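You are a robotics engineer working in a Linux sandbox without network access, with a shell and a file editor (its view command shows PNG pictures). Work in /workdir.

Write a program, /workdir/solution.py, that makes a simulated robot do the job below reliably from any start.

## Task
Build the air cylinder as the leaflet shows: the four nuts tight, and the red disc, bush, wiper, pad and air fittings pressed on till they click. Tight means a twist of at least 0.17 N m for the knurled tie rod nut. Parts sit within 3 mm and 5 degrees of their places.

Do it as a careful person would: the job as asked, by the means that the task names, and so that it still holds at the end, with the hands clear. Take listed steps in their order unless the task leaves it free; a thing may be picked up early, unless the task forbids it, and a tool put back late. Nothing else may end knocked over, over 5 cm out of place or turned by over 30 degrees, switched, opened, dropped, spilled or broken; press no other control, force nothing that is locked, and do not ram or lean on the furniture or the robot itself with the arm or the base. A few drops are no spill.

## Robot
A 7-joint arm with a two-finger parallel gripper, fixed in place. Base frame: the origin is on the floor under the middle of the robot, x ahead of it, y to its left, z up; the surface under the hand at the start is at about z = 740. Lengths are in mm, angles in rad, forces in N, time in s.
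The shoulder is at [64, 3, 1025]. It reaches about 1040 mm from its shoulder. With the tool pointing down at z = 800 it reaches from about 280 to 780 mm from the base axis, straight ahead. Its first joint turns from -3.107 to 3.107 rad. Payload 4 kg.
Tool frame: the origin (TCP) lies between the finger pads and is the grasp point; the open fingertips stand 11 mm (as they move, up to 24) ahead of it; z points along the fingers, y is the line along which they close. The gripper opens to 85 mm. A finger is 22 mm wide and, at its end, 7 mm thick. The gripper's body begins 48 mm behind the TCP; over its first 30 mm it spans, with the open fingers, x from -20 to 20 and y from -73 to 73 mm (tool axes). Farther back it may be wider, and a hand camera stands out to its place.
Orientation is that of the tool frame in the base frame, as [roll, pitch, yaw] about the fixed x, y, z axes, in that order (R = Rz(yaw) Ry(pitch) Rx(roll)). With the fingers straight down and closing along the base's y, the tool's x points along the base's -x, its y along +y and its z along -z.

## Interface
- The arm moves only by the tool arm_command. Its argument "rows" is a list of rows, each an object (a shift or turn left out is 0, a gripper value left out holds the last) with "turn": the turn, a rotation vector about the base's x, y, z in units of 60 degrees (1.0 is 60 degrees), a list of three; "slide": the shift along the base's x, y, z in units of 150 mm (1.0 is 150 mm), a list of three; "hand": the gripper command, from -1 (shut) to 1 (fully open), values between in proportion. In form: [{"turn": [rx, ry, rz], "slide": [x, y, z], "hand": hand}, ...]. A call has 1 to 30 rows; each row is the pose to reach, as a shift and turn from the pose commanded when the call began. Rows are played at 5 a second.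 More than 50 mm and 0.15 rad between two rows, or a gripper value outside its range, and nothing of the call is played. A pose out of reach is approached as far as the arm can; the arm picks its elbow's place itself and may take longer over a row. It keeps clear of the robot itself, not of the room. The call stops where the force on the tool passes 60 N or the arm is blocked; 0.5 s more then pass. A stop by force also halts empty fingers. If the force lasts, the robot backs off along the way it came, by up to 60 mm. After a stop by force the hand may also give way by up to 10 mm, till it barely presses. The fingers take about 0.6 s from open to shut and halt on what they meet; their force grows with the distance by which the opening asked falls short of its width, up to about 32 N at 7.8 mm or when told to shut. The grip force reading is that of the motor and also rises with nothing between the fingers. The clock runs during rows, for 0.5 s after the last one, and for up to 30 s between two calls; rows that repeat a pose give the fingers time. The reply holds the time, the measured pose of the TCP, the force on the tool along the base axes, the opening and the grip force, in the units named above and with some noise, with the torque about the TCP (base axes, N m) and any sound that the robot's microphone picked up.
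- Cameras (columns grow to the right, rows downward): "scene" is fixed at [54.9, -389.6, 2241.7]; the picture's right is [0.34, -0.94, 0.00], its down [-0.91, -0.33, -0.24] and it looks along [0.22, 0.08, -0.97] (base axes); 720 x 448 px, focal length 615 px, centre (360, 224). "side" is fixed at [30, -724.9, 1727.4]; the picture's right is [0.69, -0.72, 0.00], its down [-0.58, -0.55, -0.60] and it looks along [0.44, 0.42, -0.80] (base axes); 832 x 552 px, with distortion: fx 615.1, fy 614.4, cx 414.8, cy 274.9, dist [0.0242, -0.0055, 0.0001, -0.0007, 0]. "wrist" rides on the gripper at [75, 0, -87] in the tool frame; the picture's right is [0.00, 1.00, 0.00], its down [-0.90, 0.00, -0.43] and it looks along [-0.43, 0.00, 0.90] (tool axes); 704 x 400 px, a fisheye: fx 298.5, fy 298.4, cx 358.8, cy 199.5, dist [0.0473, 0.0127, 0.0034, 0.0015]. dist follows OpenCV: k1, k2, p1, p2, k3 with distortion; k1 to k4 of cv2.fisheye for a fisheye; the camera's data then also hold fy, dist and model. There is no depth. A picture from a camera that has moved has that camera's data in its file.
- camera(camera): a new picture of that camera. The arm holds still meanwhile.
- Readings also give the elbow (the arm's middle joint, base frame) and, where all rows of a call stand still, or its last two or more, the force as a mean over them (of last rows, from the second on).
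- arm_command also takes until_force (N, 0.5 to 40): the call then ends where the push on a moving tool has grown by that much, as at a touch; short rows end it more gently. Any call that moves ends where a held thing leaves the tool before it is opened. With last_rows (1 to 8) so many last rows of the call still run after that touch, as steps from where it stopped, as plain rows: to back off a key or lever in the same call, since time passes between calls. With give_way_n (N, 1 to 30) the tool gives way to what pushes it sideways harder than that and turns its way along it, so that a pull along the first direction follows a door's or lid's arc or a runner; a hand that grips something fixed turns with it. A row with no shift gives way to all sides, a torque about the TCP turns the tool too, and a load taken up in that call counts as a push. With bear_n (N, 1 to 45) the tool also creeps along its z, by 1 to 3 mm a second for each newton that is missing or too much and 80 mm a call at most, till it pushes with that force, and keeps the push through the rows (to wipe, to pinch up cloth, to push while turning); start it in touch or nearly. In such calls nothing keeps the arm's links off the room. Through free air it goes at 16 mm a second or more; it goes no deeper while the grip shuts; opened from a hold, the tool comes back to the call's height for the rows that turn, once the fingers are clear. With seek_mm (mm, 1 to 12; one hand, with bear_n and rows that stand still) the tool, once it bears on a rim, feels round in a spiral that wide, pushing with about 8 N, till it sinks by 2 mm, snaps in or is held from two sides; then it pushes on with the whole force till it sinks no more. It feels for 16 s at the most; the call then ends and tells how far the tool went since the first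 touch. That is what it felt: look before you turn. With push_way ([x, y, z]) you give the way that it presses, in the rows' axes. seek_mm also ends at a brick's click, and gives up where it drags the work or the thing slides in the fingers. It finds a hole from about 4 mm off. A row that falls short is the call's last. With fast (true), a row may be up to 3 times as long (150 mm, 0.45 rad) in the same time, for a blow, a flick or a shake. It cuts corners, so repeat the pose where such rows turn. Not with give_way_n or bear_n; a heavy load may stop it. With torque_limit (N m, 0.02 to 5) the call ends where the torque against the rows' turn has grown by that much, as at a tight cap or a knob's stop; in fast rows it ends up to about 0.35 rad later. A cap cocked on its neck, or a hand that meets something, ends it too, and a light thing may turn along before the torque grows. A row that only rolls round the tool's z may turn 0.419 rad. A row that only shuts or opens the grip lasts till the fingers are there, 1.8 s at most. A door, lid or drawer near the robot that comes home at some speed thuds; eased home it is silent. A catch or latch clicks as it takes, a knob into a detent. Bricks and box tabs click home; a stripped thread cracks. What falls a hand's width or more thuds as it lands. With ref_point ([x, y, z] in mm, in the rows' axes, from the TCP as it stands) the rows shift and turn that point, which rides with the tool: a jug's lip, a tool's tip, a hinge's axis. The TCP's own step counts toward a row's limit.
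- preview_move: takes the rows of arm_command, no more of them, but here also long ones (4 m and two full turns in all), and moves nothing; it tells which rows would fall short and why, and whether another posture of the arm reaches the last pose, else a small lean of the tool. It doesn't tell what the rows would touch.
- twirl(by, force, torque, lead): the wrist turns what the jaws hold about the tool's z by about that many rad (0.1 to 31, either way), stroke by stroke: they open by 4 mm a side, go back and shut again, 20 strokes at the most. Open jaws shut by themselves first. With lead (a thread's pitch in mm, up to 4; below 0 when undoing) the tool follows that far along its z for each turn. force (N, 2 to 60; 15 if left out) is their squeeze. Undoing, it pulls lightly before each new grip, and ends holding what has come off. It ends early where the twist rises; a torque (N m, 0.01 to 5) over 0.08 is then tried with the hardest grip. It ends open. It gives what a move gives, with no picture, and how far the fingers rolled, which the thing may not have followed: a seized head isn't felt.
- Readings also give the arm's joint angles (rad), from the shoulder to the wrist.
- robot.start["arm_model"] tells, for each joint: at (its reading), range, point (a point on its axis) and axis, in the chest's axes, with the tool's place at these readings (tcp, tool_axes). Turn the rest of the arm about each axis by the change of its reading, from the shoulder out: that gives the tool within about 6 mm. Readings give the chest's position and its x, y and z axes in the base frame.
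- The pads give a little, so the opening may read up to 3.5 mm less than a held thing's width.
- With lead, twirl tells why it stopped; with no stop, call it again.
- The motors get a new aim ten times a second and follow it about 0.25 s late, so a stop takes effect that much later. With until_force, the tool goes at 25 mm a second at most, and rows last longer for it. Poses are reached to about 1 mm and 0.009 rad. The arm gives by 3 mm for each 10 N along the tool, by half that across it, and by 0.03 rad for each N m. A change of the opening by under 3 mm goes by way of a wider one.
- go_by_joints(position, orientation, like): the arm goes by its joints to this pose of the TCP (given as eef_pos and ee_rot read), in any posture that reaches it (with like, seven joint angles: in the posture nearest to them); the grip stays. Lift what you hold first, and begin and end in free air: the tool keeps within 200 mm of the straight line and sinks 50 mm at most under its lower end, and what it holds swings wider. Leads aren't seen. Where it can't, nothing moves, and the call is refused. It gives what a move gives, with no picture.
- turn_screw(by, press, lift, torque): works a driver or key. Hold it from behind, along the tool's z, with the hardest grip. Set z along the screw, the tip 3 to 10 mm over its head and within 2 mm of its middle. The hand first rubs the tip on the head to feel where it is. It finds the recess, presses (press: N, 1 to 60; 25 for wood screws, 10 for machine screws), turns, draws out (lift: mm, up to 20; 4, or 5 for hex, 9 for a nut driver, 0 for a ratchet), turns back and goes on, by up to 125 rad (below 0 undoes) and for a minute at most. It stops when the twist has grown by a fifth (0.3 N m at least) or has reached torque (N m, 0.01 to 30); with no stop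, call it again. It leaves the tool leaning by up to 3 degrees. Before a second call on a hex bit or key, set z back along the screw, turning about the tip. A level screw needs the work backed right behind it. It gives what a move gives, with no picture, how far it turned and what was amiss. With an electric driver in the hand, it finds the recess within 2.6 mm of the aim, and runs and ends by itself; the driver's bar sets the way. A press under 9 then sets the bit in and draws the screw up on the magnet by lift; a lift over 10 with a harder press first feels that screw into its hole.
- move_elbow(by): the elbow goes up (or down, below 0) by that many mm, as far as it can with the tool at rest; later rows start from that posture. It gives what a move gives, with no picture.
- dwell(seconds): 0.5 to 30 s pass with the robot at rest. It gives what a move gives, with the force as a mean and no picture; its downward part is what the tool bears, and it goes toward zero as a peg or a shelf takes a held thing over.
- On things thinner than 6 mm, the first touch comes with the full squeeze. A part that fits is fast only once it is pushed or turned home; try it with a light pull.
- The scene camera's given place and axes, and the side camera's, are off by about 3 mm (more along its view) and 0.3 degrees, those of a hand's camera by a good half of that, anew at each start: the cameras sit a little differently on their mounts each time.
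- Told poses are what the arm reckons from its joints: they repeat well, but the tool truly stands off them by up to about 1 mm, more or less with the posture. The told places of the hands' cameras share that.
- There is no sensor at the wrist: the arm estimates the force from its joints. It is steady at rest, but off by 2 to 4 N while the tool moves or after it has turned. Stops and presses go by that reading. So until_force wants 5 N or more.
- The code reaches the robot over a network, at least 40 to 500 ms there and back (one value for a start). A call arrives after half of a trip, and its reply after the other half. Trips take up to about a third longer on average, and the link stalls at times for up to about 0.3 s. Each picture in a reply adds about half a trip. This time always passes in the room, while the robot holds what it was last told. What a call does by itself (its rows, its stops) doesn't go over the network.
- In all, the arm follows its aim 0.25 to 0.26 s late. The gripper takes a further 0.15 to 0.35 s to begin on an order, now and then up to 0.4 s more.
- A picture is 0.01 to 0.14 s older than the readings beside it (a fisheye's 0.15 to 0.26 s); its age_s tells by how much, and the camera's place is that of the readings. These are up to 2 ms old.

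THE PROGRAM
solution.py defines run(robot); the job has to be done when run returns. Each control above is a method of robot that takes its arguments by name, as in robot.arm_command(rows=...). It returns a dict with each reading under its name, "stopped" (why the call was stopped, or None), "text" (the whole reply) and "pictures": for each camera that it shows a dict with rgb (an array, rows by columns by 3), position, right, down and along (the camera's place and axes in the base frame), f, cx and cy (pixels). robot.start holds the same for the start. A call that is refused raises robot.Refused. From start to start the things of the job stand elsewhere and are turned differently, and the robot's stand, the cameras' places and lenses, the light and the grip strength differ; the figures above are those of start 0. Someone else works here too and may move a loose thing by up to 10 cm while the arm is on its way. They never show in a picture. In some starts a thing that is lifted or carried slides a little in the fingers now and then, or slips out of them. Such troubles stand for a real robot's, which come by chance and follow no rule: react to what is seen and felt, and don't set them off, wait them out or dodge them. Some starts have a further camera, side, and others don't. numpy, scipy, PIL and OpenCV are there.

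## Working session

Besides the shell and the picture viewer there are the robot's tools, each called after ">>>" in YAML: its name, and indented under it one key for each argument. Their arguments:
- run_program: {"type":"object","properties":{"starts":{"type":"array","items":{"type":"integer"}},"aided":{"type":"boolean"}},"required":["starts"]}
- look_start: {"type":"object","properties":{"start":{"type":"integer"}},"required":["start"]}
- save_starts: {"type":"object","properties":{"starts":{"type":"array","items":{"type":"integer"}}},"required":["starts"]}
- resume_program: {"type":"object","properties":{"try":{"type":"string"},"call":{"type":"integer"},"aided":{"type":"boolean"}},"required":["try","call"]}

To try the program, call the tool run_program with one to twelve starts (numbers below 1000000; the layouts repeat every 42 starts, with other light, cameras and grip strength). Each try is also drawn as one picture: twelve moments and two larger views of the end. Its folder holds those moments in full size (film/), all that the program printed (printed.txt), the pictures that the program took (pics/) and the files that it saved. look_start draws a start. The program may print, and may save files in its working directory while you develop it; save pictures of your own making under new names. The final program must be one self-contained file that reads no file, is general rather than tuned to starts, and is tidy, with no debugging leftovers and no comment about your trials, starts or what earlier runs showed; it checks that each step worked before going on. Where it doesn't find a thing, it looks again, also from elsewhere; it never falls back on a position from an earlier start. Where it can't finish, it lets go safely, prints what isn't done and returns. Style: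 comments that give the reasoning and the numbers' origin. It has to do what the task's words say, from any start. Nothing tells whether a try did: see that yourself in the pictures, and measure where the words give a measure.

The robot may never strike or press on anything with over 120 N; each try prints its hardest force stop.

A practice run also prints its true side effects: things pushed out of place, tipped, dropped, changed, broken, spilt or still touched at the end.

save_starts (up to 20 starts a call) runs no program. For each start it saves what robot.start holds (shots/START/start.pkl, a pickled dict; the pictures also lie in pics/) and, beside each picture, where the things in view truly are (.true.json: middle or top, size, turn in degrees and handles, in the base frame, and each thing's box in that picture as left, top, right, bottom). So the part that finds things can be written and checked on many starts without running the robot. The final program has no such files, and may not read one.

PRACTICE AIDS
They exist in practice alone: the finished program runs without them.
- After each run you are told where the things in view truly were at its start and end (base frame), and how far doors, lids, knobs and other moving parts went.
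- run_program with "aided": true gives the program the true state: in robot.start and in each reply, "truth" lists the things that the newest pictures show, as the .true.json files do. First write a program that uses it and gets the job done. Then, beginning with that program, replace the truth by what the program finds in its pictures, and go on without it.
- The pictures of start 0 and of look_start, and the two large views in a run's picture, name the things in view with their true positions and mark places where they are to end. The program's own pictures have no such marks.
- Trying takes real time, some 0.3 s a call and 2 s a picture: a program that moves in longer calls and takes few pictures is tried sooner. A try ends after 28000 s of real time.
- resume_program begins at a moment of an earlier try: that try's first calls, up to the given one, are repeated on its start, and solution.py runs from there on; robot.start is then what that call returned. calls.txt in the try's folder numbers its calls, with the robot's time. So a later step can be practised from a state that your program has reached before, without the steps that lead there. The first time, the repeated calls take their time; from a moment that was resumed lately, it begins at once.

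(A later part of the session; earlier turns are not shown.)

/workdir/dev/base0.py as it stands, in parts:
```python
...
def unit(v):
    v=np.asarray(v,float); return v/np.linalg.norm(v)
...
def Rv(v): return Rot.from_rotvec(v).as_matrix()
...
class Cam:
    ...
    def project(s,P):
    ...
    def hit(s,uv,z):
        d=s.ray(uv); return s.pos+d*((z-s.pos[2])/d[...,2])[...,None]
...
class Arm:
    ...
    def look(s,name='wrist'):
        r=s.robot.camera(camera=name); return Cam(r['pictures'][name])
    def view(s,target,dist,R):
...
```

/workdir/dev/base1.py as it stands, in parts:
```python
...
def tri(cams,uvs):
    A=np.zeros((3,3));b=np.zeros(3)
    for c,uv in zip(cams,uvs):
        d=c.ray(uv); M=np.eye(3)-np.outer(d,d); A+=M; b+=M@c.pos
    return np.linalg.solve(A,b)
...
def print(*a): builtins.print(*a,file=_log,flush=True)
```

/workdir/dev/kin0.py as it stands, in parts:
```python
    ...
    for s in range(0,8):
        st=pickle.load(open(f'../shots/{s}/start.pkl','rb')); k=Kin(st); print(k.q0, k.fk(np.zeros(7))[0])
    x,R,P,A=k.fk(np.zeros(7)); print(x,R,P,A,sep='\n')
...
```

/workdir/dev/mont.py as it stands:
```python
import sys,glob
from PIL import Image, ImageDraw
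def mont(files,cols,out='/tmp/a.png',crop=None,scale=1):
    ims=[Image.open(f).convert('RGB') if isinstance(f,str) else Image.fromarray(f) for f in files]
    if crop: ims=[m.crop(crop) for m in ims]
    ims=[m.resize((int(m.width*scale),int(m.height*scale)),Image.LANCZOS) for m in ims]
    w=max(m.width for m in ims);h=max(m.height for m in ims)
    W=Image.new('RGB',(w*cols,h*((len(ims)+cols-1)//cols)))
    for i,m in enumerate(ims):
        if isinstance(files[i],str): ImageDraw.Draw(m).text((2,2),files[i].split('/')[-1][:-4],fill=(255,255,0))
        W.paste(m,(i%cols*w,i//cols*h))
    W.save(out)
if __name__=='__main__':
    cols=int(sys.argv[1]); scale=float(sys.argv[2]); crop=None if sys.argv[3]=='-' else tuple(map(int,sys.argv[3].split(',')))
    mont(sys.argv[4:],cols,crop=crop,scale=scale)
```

View /tmp/a.png

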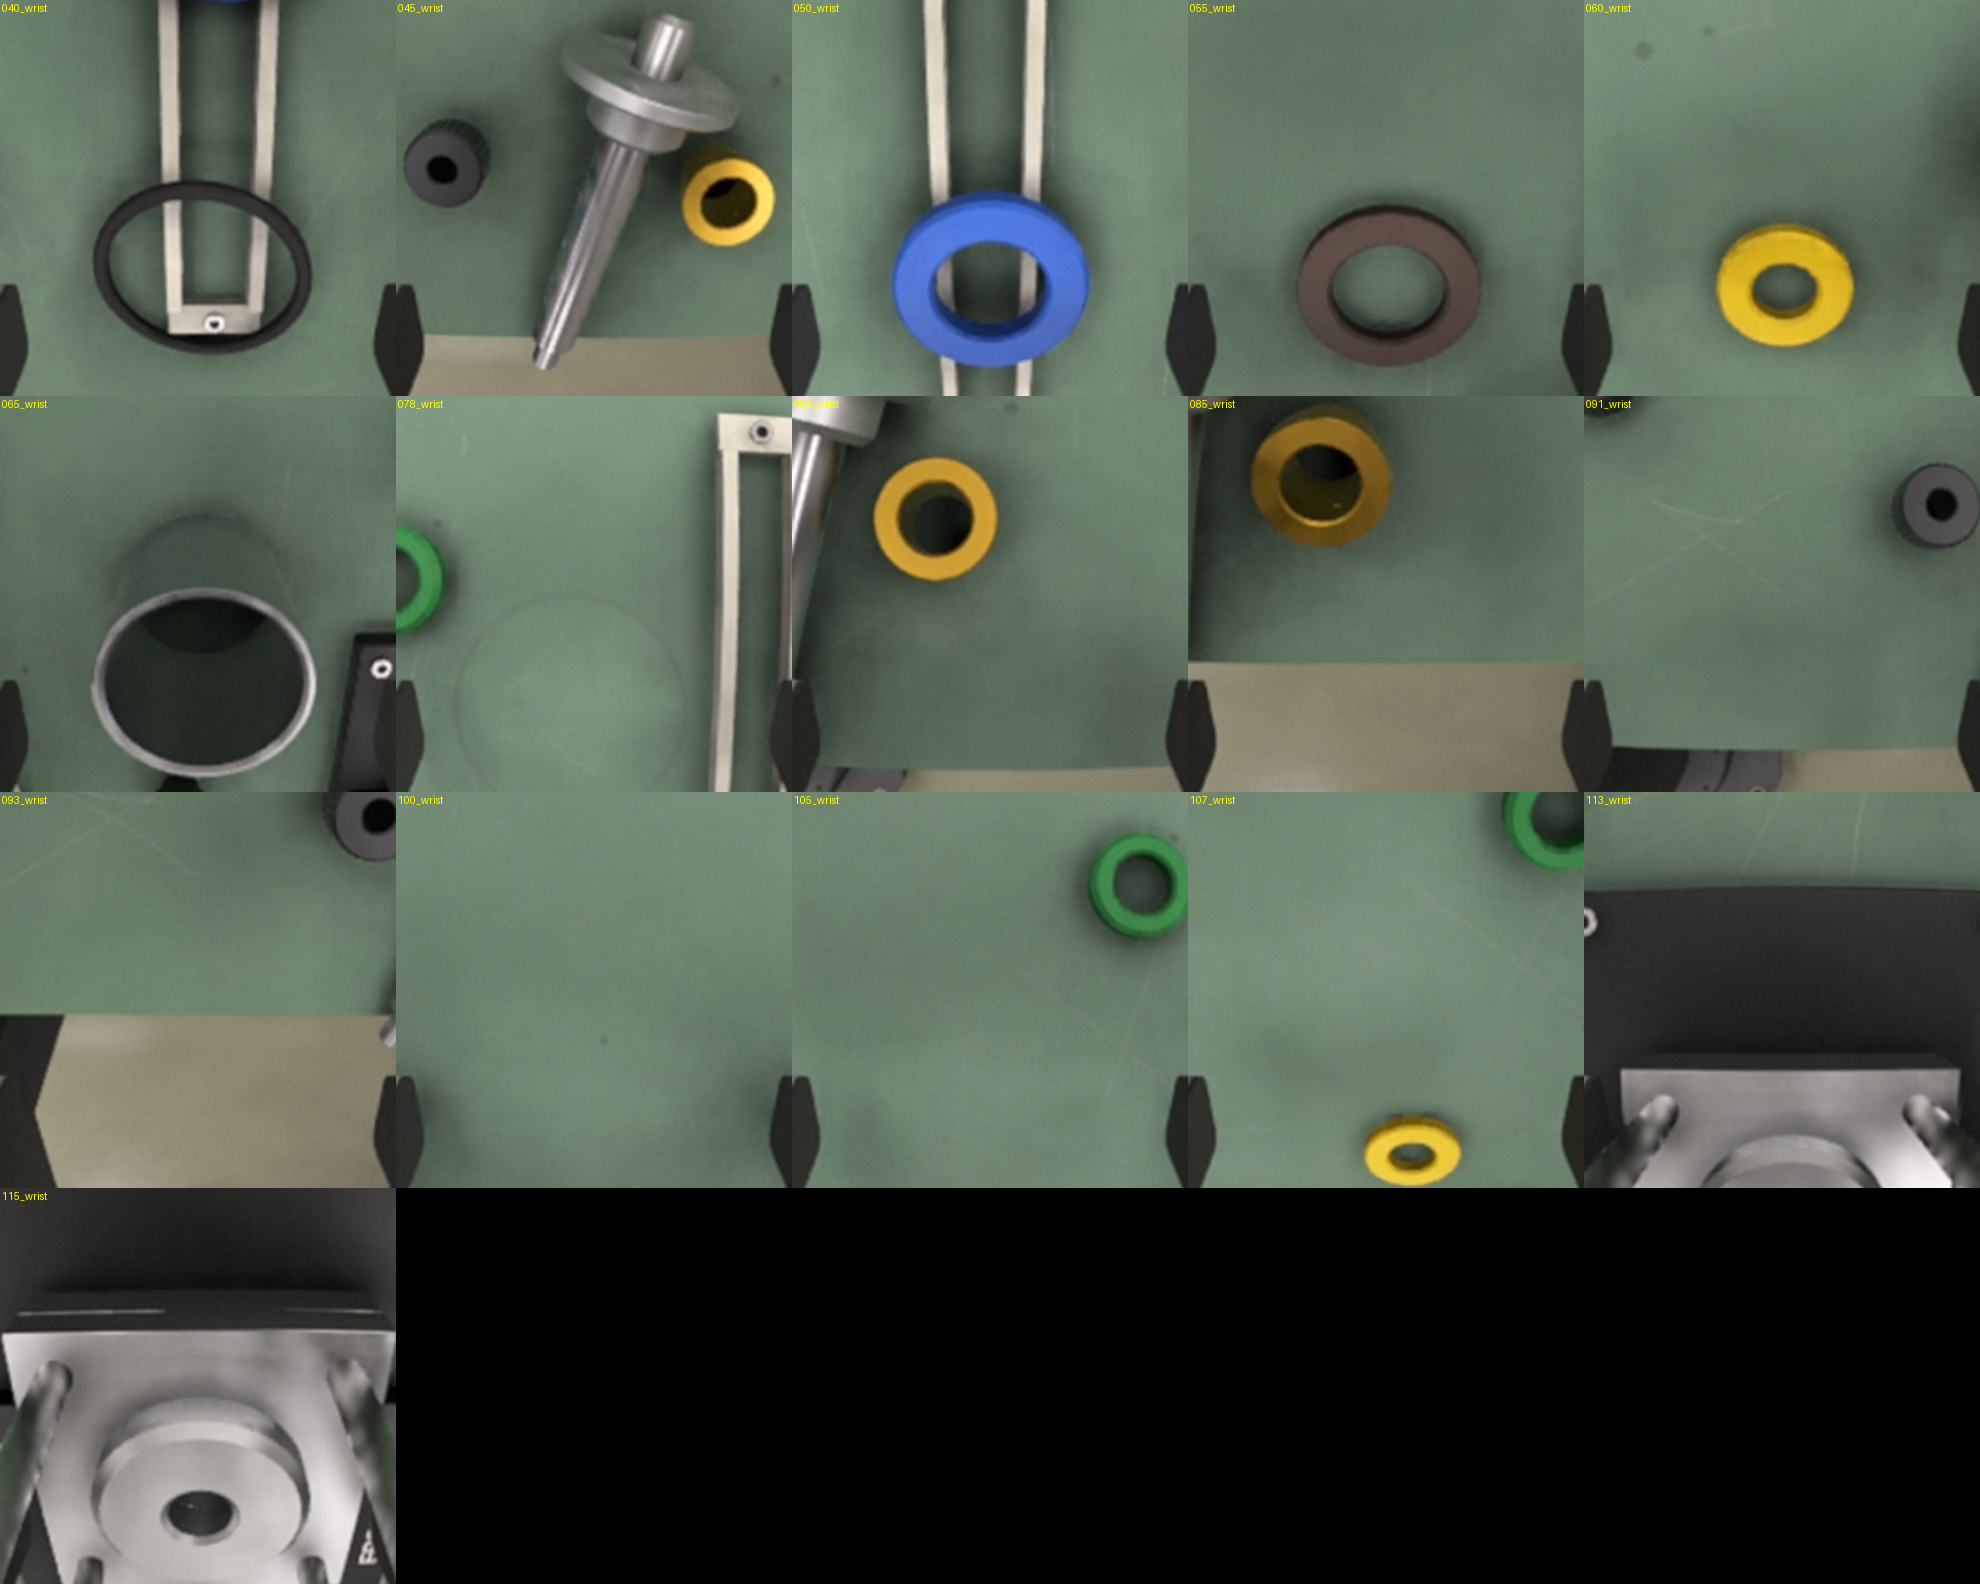

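```bash
cd /workdir/dev; cat > /tmp/t.py <<'E'
import sys; sys.path.insert(0,'/workdir/dev')
from base0 import *
np.set_printoptions(precision=2,suppress=True,linewidth=150)
from scipy import ndimage as ni
ref=None
for s in range(16):
    st=pickle.load(open(f'../shots/{s}/start.pkl','rb')); c=Cam(st['pictures']['wrist'])
    R=Rot.from_euler('xyz',st['ee_rot']).as_matrix()
    M=R.T@c.R.T
    g=c.rgb.astype(float).mean(2)
    def edge(p0,p1):
        t=np.linspace(0,1,200); P=np.outer(1-t,p0)+np.outer(t,p1); v=ni.map_coordinates(ni.gaussian_filter(g,0.8),P.T[::-1],order=3); i=np.argmax(np.gradient(v)); return P[i]
    print(s,R.T@(c.pos-st['eef_pos']),np.degrees(Rot.from_matrix(M).as_euler('zyx')),c.f,c.c,c.dist[0],edge((252,270),(275,270))[0].round(1),edge((470,270),(445,270))[0].round(1),edge((362,385),(362,360))[1].round(1),edge((254,248),(254,228))[1].round(1),edge((469,248),(469,228))[1].round(1))
E
python3 /tmp/t.py; python3 mont.py 4 0.7 - $(for s in 1 2 3 5 7 8 9 10 13 15 18 21 23 26 28 31; do echo ../shots/$s/pics/000_wrist.png; done)
```

```text
0 [ 73.9   -0.42 -87.5 ] [ 90.02 -25.53  -0.12] [298.5 298.4] [358.8 199.5] 0.0473 265.1 457.2 373.1 237.6 237.2
1 [ 73.63   0.3  -87.45] [ 90.07 -25.45  -0.  ] [298.5 298.4] [358.8 199.5] 0.0473 257.5 455.8 383.4 248.0 239.8
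2 [ 74.8   -1.59 -87.6 ] [ 89.87 -25.42  -0.04] [298.5 298.4] [358.8 199.5] 0.0473 261.1 459.7 383.2 242.9 242.5
3 [ 73.7    0.48 -87.9 ] [ 90.04 -25.54   0.06] [298.5 298.4] [358.8 199.5] 0.0473 259.7 457.7 385.0 230.9 241.5
4 [ 76.4   -0.96 -87.5 ] [ 89.91 -25.45   0.07] [298.5 298.4] [358.8 199.5] 0.0473 256.6 456.1 380.4 248.0 244.4
5 [ 76.     1.51 -87.7 ] [ 89.91 -25.4   -0.03] [298.5 298.4] [358.8 199.5] 0.0473 261.4 457.4 381.7 240.0 240.3
6 [ 73.92   1.18 -87.75] [ 89.94 -25.47   0.01] [298.5 298.4] [358.8 199.5] 0.0473 260.0 452.9 382.4 245.0 244.6
7 [ 75.42  -1.06 -87.65] [ 90.   -25.47  -0.02] [298.5 298.4] [358.8 199.5] 0.0473 268.2 456.9 368.5 235.3 246.6
8 [ 73.8   -0.72 -87.5 ] [ 90.08 -25.51  -0.08] [298.5 298.4] [358.8 199.5] 0.0473 258.1 456.3 384.2 247.8 240.5
9 [ 76.22  -0.76 -87.55] [ 90.07 -25.61   0.03] [298.5 298.4] [358.8 199.5] 0.0473 256.6 460.5 383.9 241.1 243.3
10 [ 74.47  -1.6  -87.25] [ 89.9  -25.42  -0.19] [298.5 298.4] [358.8 199.5] 0.0473 261.5 452.9 383.5 243.8 243.3
11 [ 75.38   1.33 -87.55] [ 89.9  -25.48  -0.07] [298.5 298.4] [358.8 199.5] 0.0473 260.3 451.5 374.4 242.4 238.4
12 [ 74.13  -0.1  -87.35] [ 89.96 -25.49  -0.06] [298.5 298.4] [358.8 199.5] 0.0473 261.4 456.3 375.8 236.4 237.1
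13 [ 76.22   0.22 -87.75] [ 89.93 -25.41  -0.01] [298.5 298.4] [358.8 199.5] 0.0473 260.3 458.8 385.0 243.2 242.5
14 [ 74.92  -0.77 -87.75] [ 89.92 -25.42   0.01] [298.5 298.4] [358.8 199.5] 0.0473 256.9 446.3 379.6 248.0 237.3
15 [ 76.7    0.41 -87.8 ] [ 90.06 -25.49  -0.02] [298.5 298.4] [358.8 199.5] 0.0473 260.9 459.3 360.3 243.1 242.6
```

View /tmp/a.png

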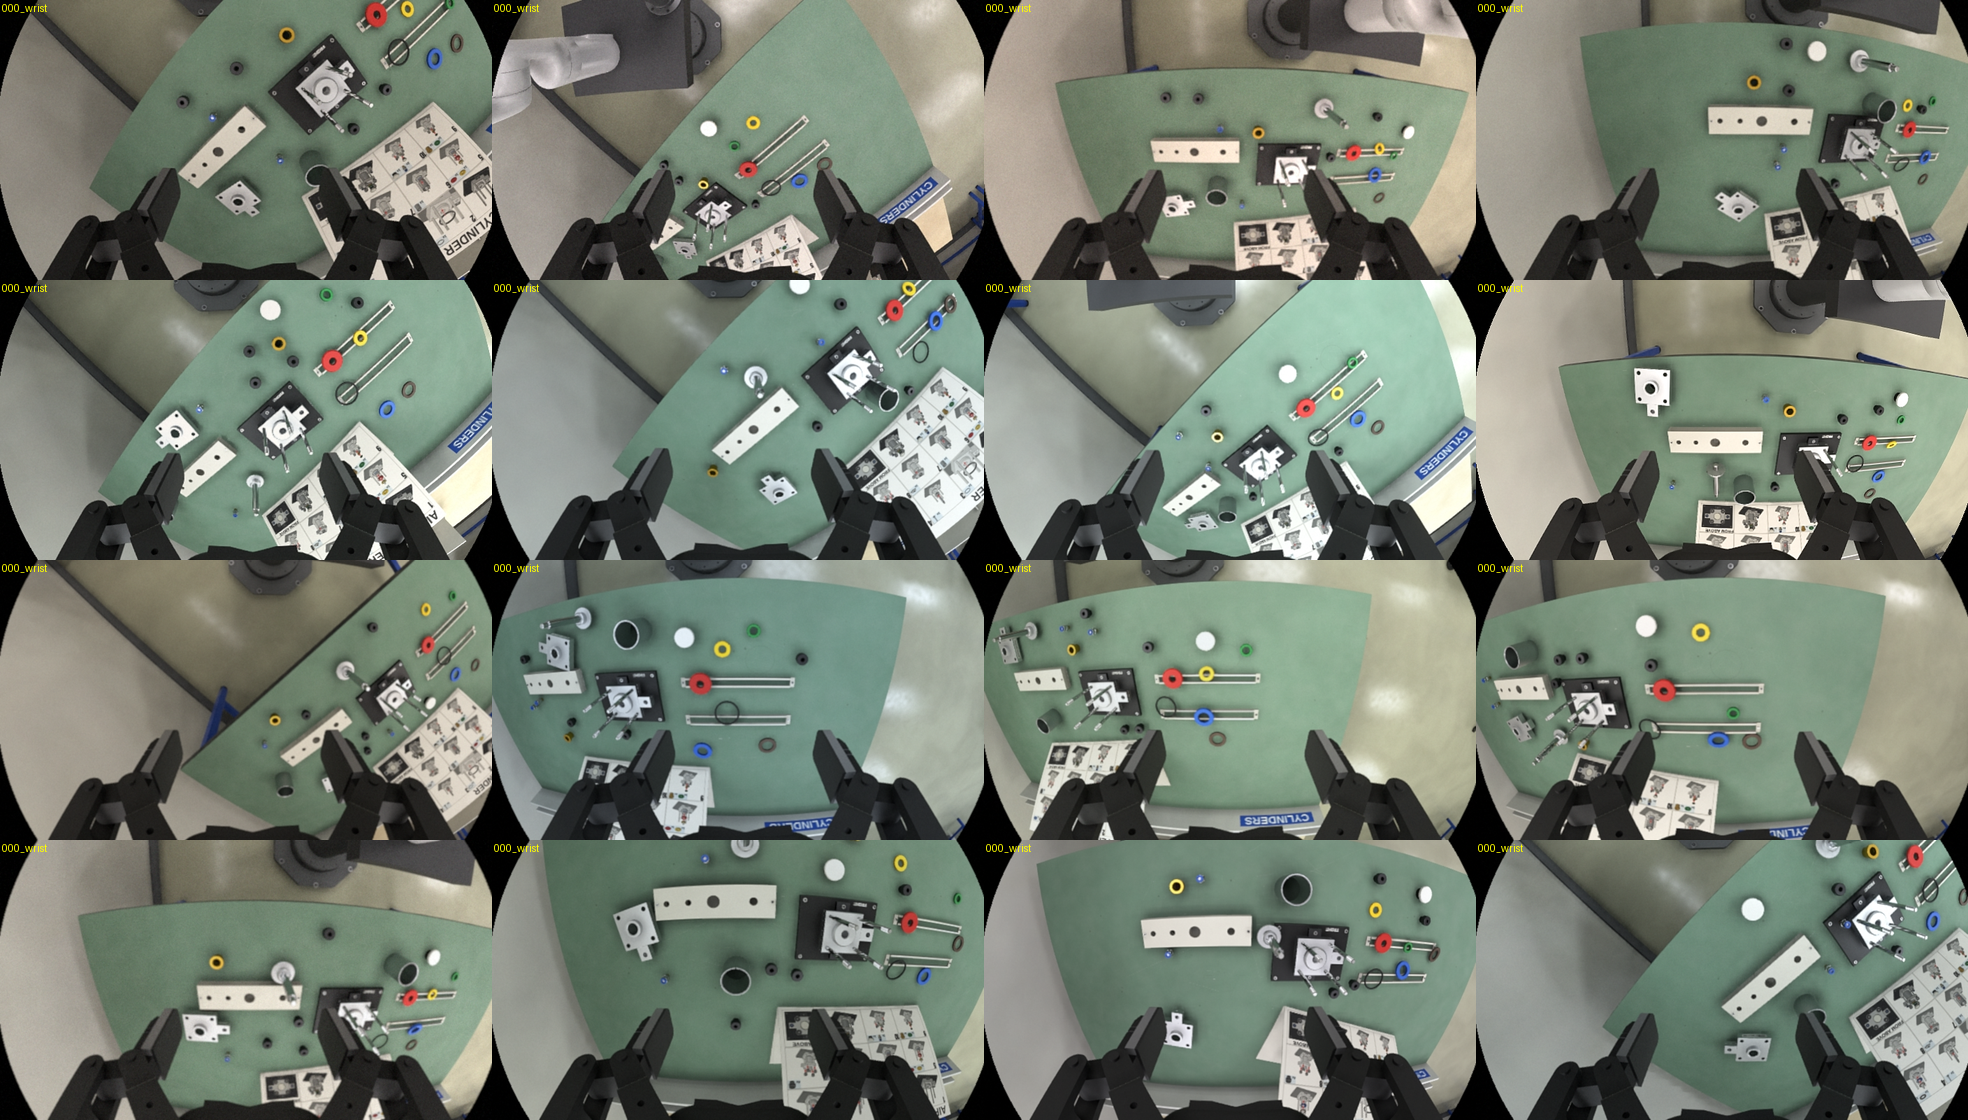

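```bash
cd /workdir/dev; cat > meas.py <<'E'
from base0 import *
import json,glob
from PIL import Image
from scipy import ndimage as ni
from scipy.optimize import least_squares
np.set_printoptions(precision=2,suppress=True,linewidth=150)
def load(f):
    p=json.load(open(f[:-4]+'.json')); p['rgb']=np.array(Image.open(f).convert('RGB')); return Cam(p)
def rect(c,o,u,v,hu,hv,res):
    a=np.arange(-hu,hu+1e-6,res);b=np.arange(-hv,hv+1e-6,res)
    P=np.array(o,float)+a[None,:,None]*np.array(u)+b[::-1,None,None]*np.array(v)
    uv=c.project(P).astype(np.float32)
    return cv2.remap(c.rgb,uv[...,0],uv[...,1],cv2.INTER_CUBIC)
def grid(im,hu,hv,res,step=5,o=(0,0)):
    im=im.copy()
    for a in np.arange(np.ceil((o[0]-hu)/step)*step,o[0]+hu,step):
        x=int(round((a-o[0]+hu)/res))
        if a%(2*step)==0: cv2.putText(im,'%g'%a,(x-8,10),0,0.35,(255,255,0))
        for b in np.arange(np.ceil((o[1]-hv)/step)*step,o[1]+hv,step):
            y=int(round((hv-(b-o[1]))/res))
            cv2.circle(im,(x,y),1 if a%(2*step)==0 and b%(2*step)==0 else 0,(255,0,0),-1)
            if b%(2*step)==0: cv2.putText(im,'%g'%b,(0,y+3),0,0.35,(255,255,0))
    return im
def corrected(c,x):
    import copy
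    d=copy.copy(c); d.pos=c.pos+c.R.T@x[:3]; d.R=Rv(x[3:6])@c.R; return d
E
cat > /tmp/t.py <<'E'
import sys; sys.path.insert(0,'/workdir/dev')
from meas import *
C=[load('/workdir/runs/004_start0/pics/%03d_wrist.png'%n) for n in (4,7,9,12,14,17,19,23,29,35)]
pts=np.array([C[0].hit(np.array(p)/0.95,751) for p in [(258,87),(428,87),(418,198),(268,199)]])
obs=[]
for i,c in enumerate(C):
    for j,p in enumerate(pts):
        im=rect(c,p,[1,0,0],[0,1,0],14,14,0.25).astype(np.float32).mean(2)
        y,x=np.mgrid[-28:29,-28:29]*0.25; r=np.hypot(x,y); T=ni.gaussian_filter(((r<4)&(r>1.7)).astype(np.float32),3)
        m=cv2.matchTemplate(im,T,cv2.TM_CCOEFF_NORMED); _,v,_,l=cv2.minMaxLoc(m)
        if v>0.85:
            w=np.clip(m-v+0.05,0,None); cy,cx=ni.center_of_mass(w)
            obs.append((i,j,c.project(p+[cx*0.25-7,7-cy*0.25,0])))
def res(x):
    P=x[6:].reshape(-1,3); return np.concatenate([corrected(C[i],x).project(P[j])-uv for i,j,uv in obs]+[x[:3]*0.05])
s=least_squares(res,np.r_[np.zeros(6),pts.ravel()],loss='soft_l1',f_scale=0.3)
P=s.x[6:].reshape(-1,3)
print(len(obs),s.x[:3],np.degrees(s.x[3:6]),P,np.std(s.fun),np.abs(s.fun).max(),P.mean(0),[np.linalg.norm(P[i]-P[i-1]) for i in range(4)])
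d=P[0]+P[1]-P[2]-P[3]; print(np.degrees(np.arctan2(d[1],d[0])))
x=s.x[:6].copy(); np.save('/tmp/x0.npy',x)
from mont import mont
F=P.mean(0); u=unit([d[0],d[1],0]); v=np.cross([0,0,1],u)
c=[corrected(k,x) for k in C]
c115=corrected(load('/workdir/runs/004_start0/pics/115_wrist.png'),x)
def loc(p): return np.array([(p-F)@u,(p-F)@v,p[2]])
ims=[]
for k in (c[4],c[7],c[9]):
    ims.append(cv2.resize(k.rgb[40:290,270:455],None,fx=3.5,fy=3.5,interpolation=cv2.INTER_CUBIC))
mont(ims,3)
pickle.dump((c,c115,F,u,v),open('/tmp/fx.pkl','wb'))
E
python3 /tmp/t.py
```

```text
36 [-1.5   2.41 -3.36] [-0.07 -0.15 -0.13] [[ 517.5  -123.87  753.61]
 [ 517.57 -276.09  752.9 ]
 [ 405.41 -276.09  752.93]
 [ 405.5  -123.87  753.48]] 0.2562758358059186 0.7578222562912629 [ 461.5  -199.98  753.23] [np.float64(111.99841040601557), np.float64(152.21620524086853), np.float64(112.15220594217907), np.float64(152.22062932428187)]
0.001338202465508101
```

View /tmp/a.png

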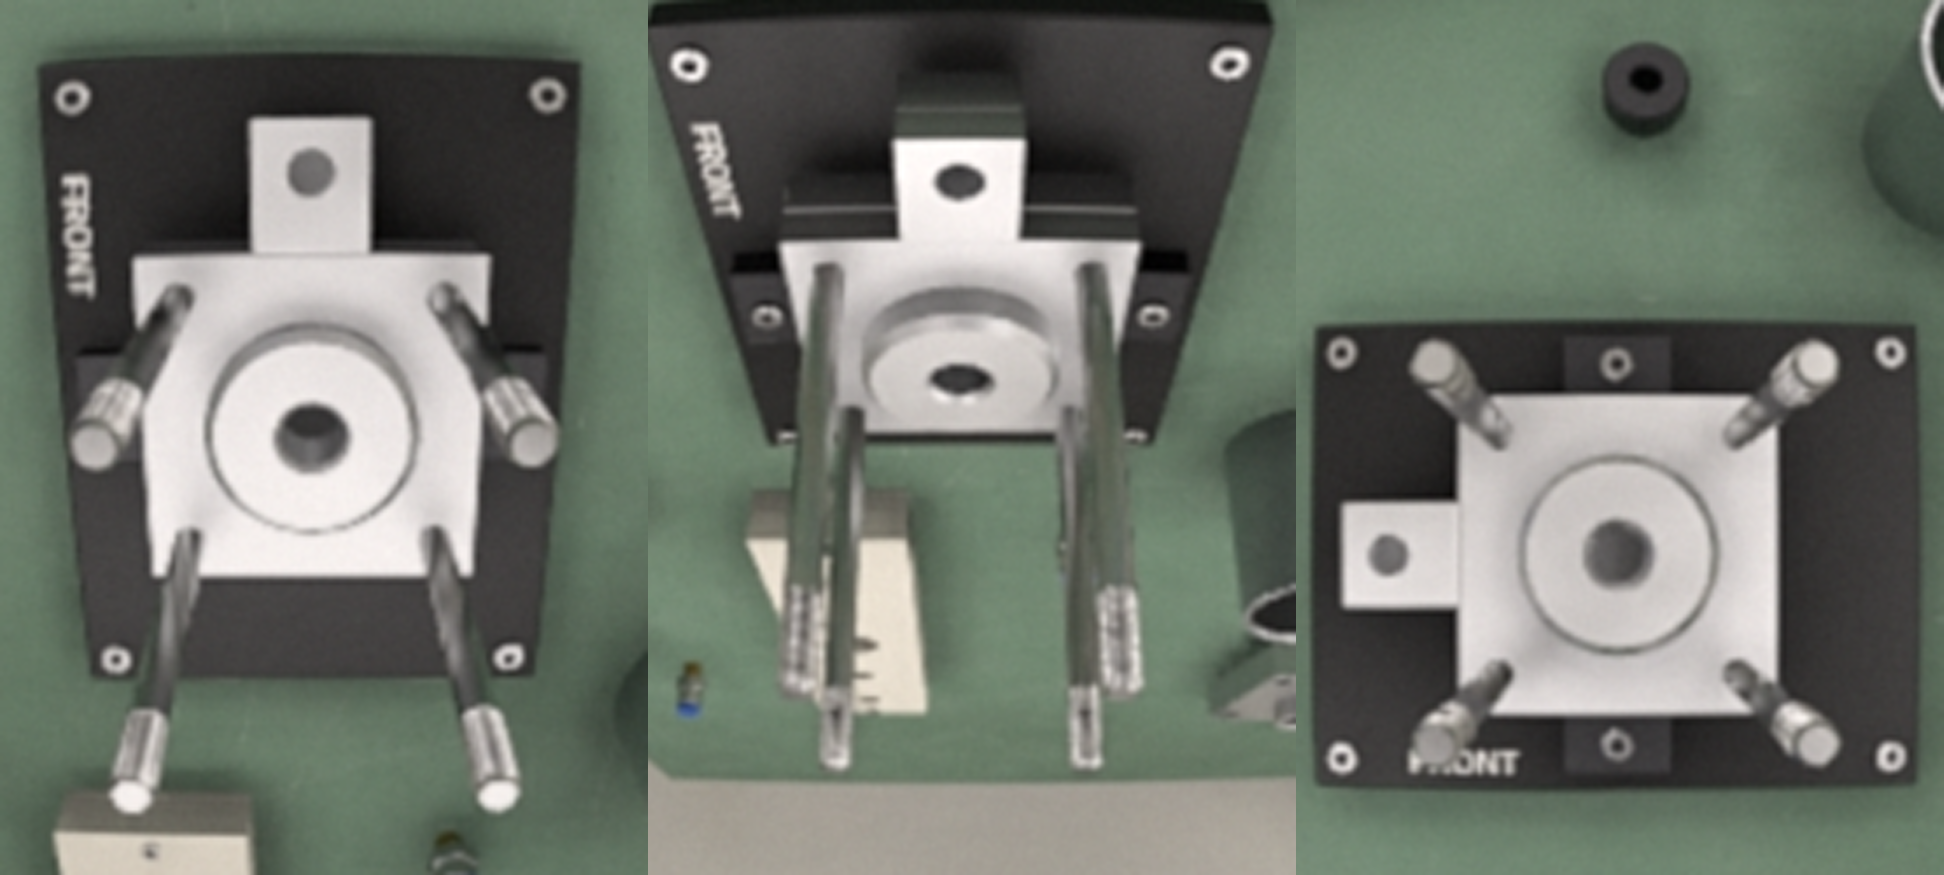

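```bash
cd /workdir/dev; cat > /tmp/t.py <<'E'
import sys; sys.path.insert(0,'/workdir/dev')
from meas import *
from mont import mont
c,c115,F,u,v=pickle.load(open('/tmp/fx.pkl','rb')); x=np.load('/tmp/x0.npy')
K=[c[4],c[7],c[9]]
def T(n,*p):
    ks=[];uv=[]
    for i,q in enumerate(p):
        if q: ks.append(K[i]); uv.append(((q[0]-648*i+0.5)/3.5-0.5+270,(q[1]+0.5)/3.5-0.5+40))
    print(n,tri(ks,uv)-[F[0],F[1],0])
T('lughole',(311,172),(960,182),(1388,554))
T('lugcorner',(250,119),(893,140),(1343,607))
T('corner',(133,257),(780,241),(1460,714))
T('hole',(312,437),(961,379),(1618,553))
T('tie',(95,447),(797,686),(1436,745))
T('tie',(497,794),(1085,764),(1817,361))
T('clampscrew',None,(766,316),(1617,745))
ims=[]
o=np.array([F[0],F[1],0])
ims.append(grid(rect(c115,o+[0,0,785],u,v,45,45,0.15),45,45,0.15))
ims.append(grid(rect(c115,o+[0,0,775],u,v,45,45,0.15),45,45,0.15))
L=lambda n: corrected(load('/workdir/runs/004_start0/pics/%03d_wrist.png'%n),x)
a=np.radians(75)
k=L(45); e0=k.hit((250+(668-396)/1.8,80+30/1.8),768); e1=k.hit((250+(543-396)/1.8,80+362/1.8),746); ax=unit(e1-e0); print(e0,e1,np.linalg.norm(e1-e0))
w=unit(np.cross(ax,k.pos-e0))
ims.append(grid(rect(k,(e0+e1)/2,w,ax,30,75,0.15),30,75,0.15,o=(0,68.5)))
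mont(ims,3)
for n,p in ((50,(521,56,757)),(55,(627,125,747)),(60,(299,27,747)),(65,(582,-301,805)),(83,(279,-355,765)),(91,(276,-496,764)),(105,(331,148,749))):
    k=L(n); p=np.array(p,float)
    def prof(p):
        r=np.arange(0,32,0.1); t=np.linspace(0,2*np.pi,72,endpoint=False)
        uv=k.project(p+r[None,:,None]*np.stack([np.cos(t),np.sin(t),0*t],1)[:,None]).astype(np.float32)
        im=cv2.remap(k.rgb.astype(np.float32),uv[...,0],uv[...,1],cv2.INTER_CUBIC)
        return np.linalg.norm(ni.gaussian_filter1d(im,2,axis=1,order=1),axis=2).mean(0)
    from scipy.optimize import minimize
    s=minimize(lambda d:-(prof(p+[*d,0])**2).sum(),[0,0],method='Powell'); g=prof(p+[*s.x,0])
    from scipy.signal import find_peaks
    print(n,s.x,[(i*0.2,g[i].round(1)) for i in find_peaks(g,prominence=0.4)[0].tolist()])
E
python3 /tmp/t.py
```

```text
lughole [  0.35  58.07 772.66]
lugcorner [-12.9   69.89 772.45]
corner [-39.85  39.88 771.94]
hole [  0.38   0.03 782.72]
tie [-30.31  29.59 871.  ]
tie [ 29.99 -30.56 871.88]
clampscrew [-49.85   0.13 762.05]
[ 329.6  -334.11  768.  ] [ 203.46 -295.76  746.  ] 133.66243571030213
50 [1.31 0.33] [(15.200000000000001, np.float32(2.5)), (19.200000000000003, np.float32(2.8)), (22.6, np.float32(3.5)), (28.200000000000003, np.float32(7.6)), (48.800000000000004, np.float32(6.2))]
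55 [ 0.89 -0.4 ] [(28.200000000000003, np.float32(3.4)), (30.400000000000002, np.float32(2.7)), (45.6, np.float32(3.5))]
60 [ 1.9  -0.33] [(16.400000000000002, np.float32(12.5)), (33.800000000000004, np.float32(10.4))]
65 [ 1.15 -0.1 ] [(49.0, np.float32(7.3)), (52.2, np.float32(8.2)), (56.0, np.float32(10.3))]
83 [0.72 0.29] [(17.400000000000002, np.float32(15.8)), (27.6, np.float32(15.5)), (62.400000000000006, np.float32(1.9))]
91 [-0.05 14.51] [(2.0, np.float32(1.5)), (23.400000000000002, np.float32(3.0))]
105 [ 1.05 -0.97] [(7.2, np.float32(0.8)), (16.6, np.float32(5.0)), (25.200000000000003, np.float32(3.3)), (28.0, np.float32(2.7))]
```

View /tmp/a.png

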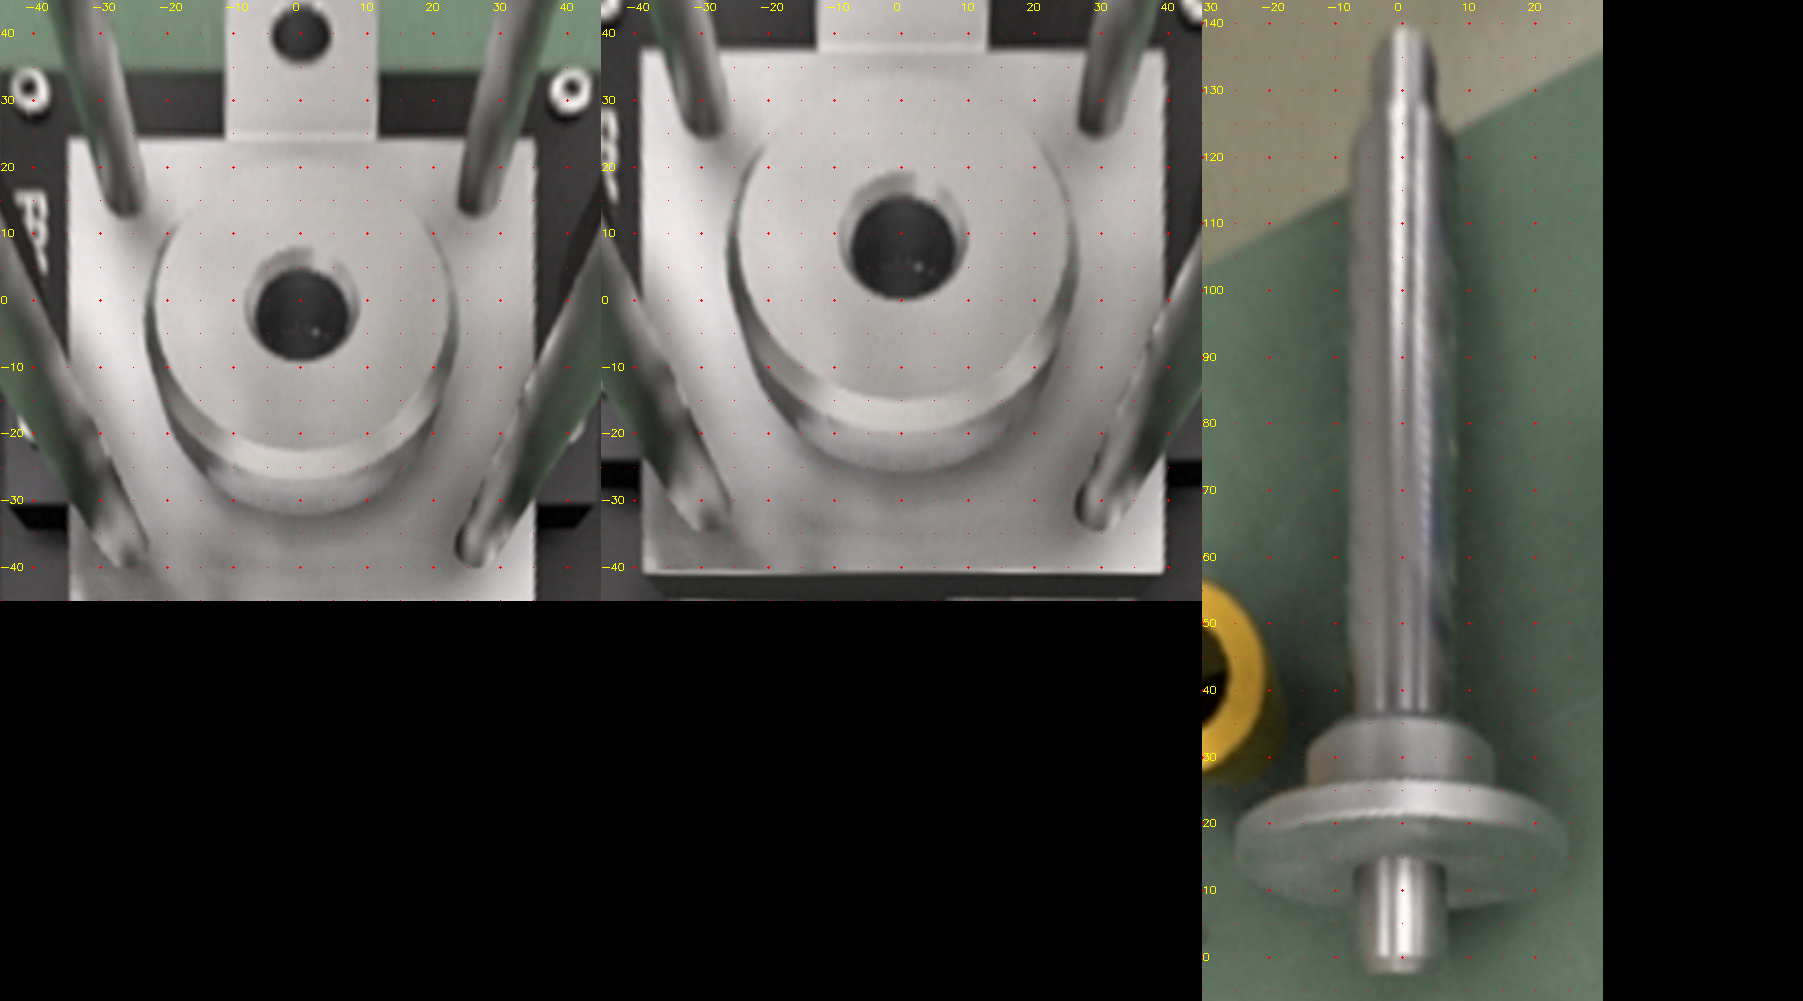

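```bash
cd /workdir/dev
cat > /tmp/t.py <<'E'
import json,glob,numpy as np
for s in range(32):
    th={}
    for f in glob.glob(f'../shots/{s}/pics/*.true.json'):
        for t in json.load(open(f))['things']: th[(t['name'],tuple(t['centre']))]=t
    o=[]
    for t in th.values():
        r=np.hypot(t['centre'][0]-60,t['centre'][1]); n=t['name'].replace('knurled tie rod ','').replace('cylinder ','').replace(' ','_')
        if r>720 or r<255: o.append('%s r%d'%(n,r))
        if t['tilt']>2: o.append('%s t%d'%(n,t['tilt']))
        if 'fitt' in n and t['centre'][2]>760: o.append('fit high')
    print(s,', '.join(o))
E
python3 /tmp/t.py
```

```text
0 barrel_seal t11, piston_rod t99, cushion_ring r240, head r813
1 sensor_ring r738
2 barrel r805
3 piston_rod r248, piston_seal t18, cushion_ring t26
4 piston_rod t99, piston_seal t16, sensor_ring r813, barrel r724
5 barrel_seal t13, piston_rod r209, pressure_pad r243
6 barrel_seal t9, piston_seal t15, sensor_ring r775, head r810
7 barrel_seal t7, barrel r768, air_fitting r798
8 cushion_ring t26, head r753
9 barrel_seal t9, sensor_ring r763, head r790
10 barrel_seal t11, piston_rod t99, cushion_ring t28, air_fitting r753
11 barrel_seal t10, piston_rod t99, piston_seal t16, fit high
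12 piston_rod r730, barrel r733, head r752, rod_bush r726
13 barrel_seal t14, sensor_ring r745, barrel r751, head r772
14 barrel_seal t12, piston_seal r738, sensor_ring r773, nut r835
15 barrel_seal t13
16 barrel_seal t13, head r734
17 barrel_seal t9, piston_seal t16, head r765
18 barrel_seal t9, cushion_ring t28, nut r250
19 piston_seal t19, head r758
20 barrel_seal t9, sensor_ring t14, rod_bush r738
21 barrel_seal t9, piston_seal t11, nut t3, air_fitting r720
22 barrel_seal t9
23 piston_seal t17, air_fitting t90
24 piston_rod r735, piston_seal t17, sensor_ring r785, head r804
25 barrel_seal t9, head r739
26 barrel_seal t12
27 piston_seal t16, sensor_ring r754, head r729, nut r728, rod_wiper_ring t25, pressure_pad r732
28 piston_seal t13, sensor_ring t12
29 sensor_ring r743, head r784
30 piston_seal t16, head r748
31 piston_seal r725, sensor_ring r791, head r743
```

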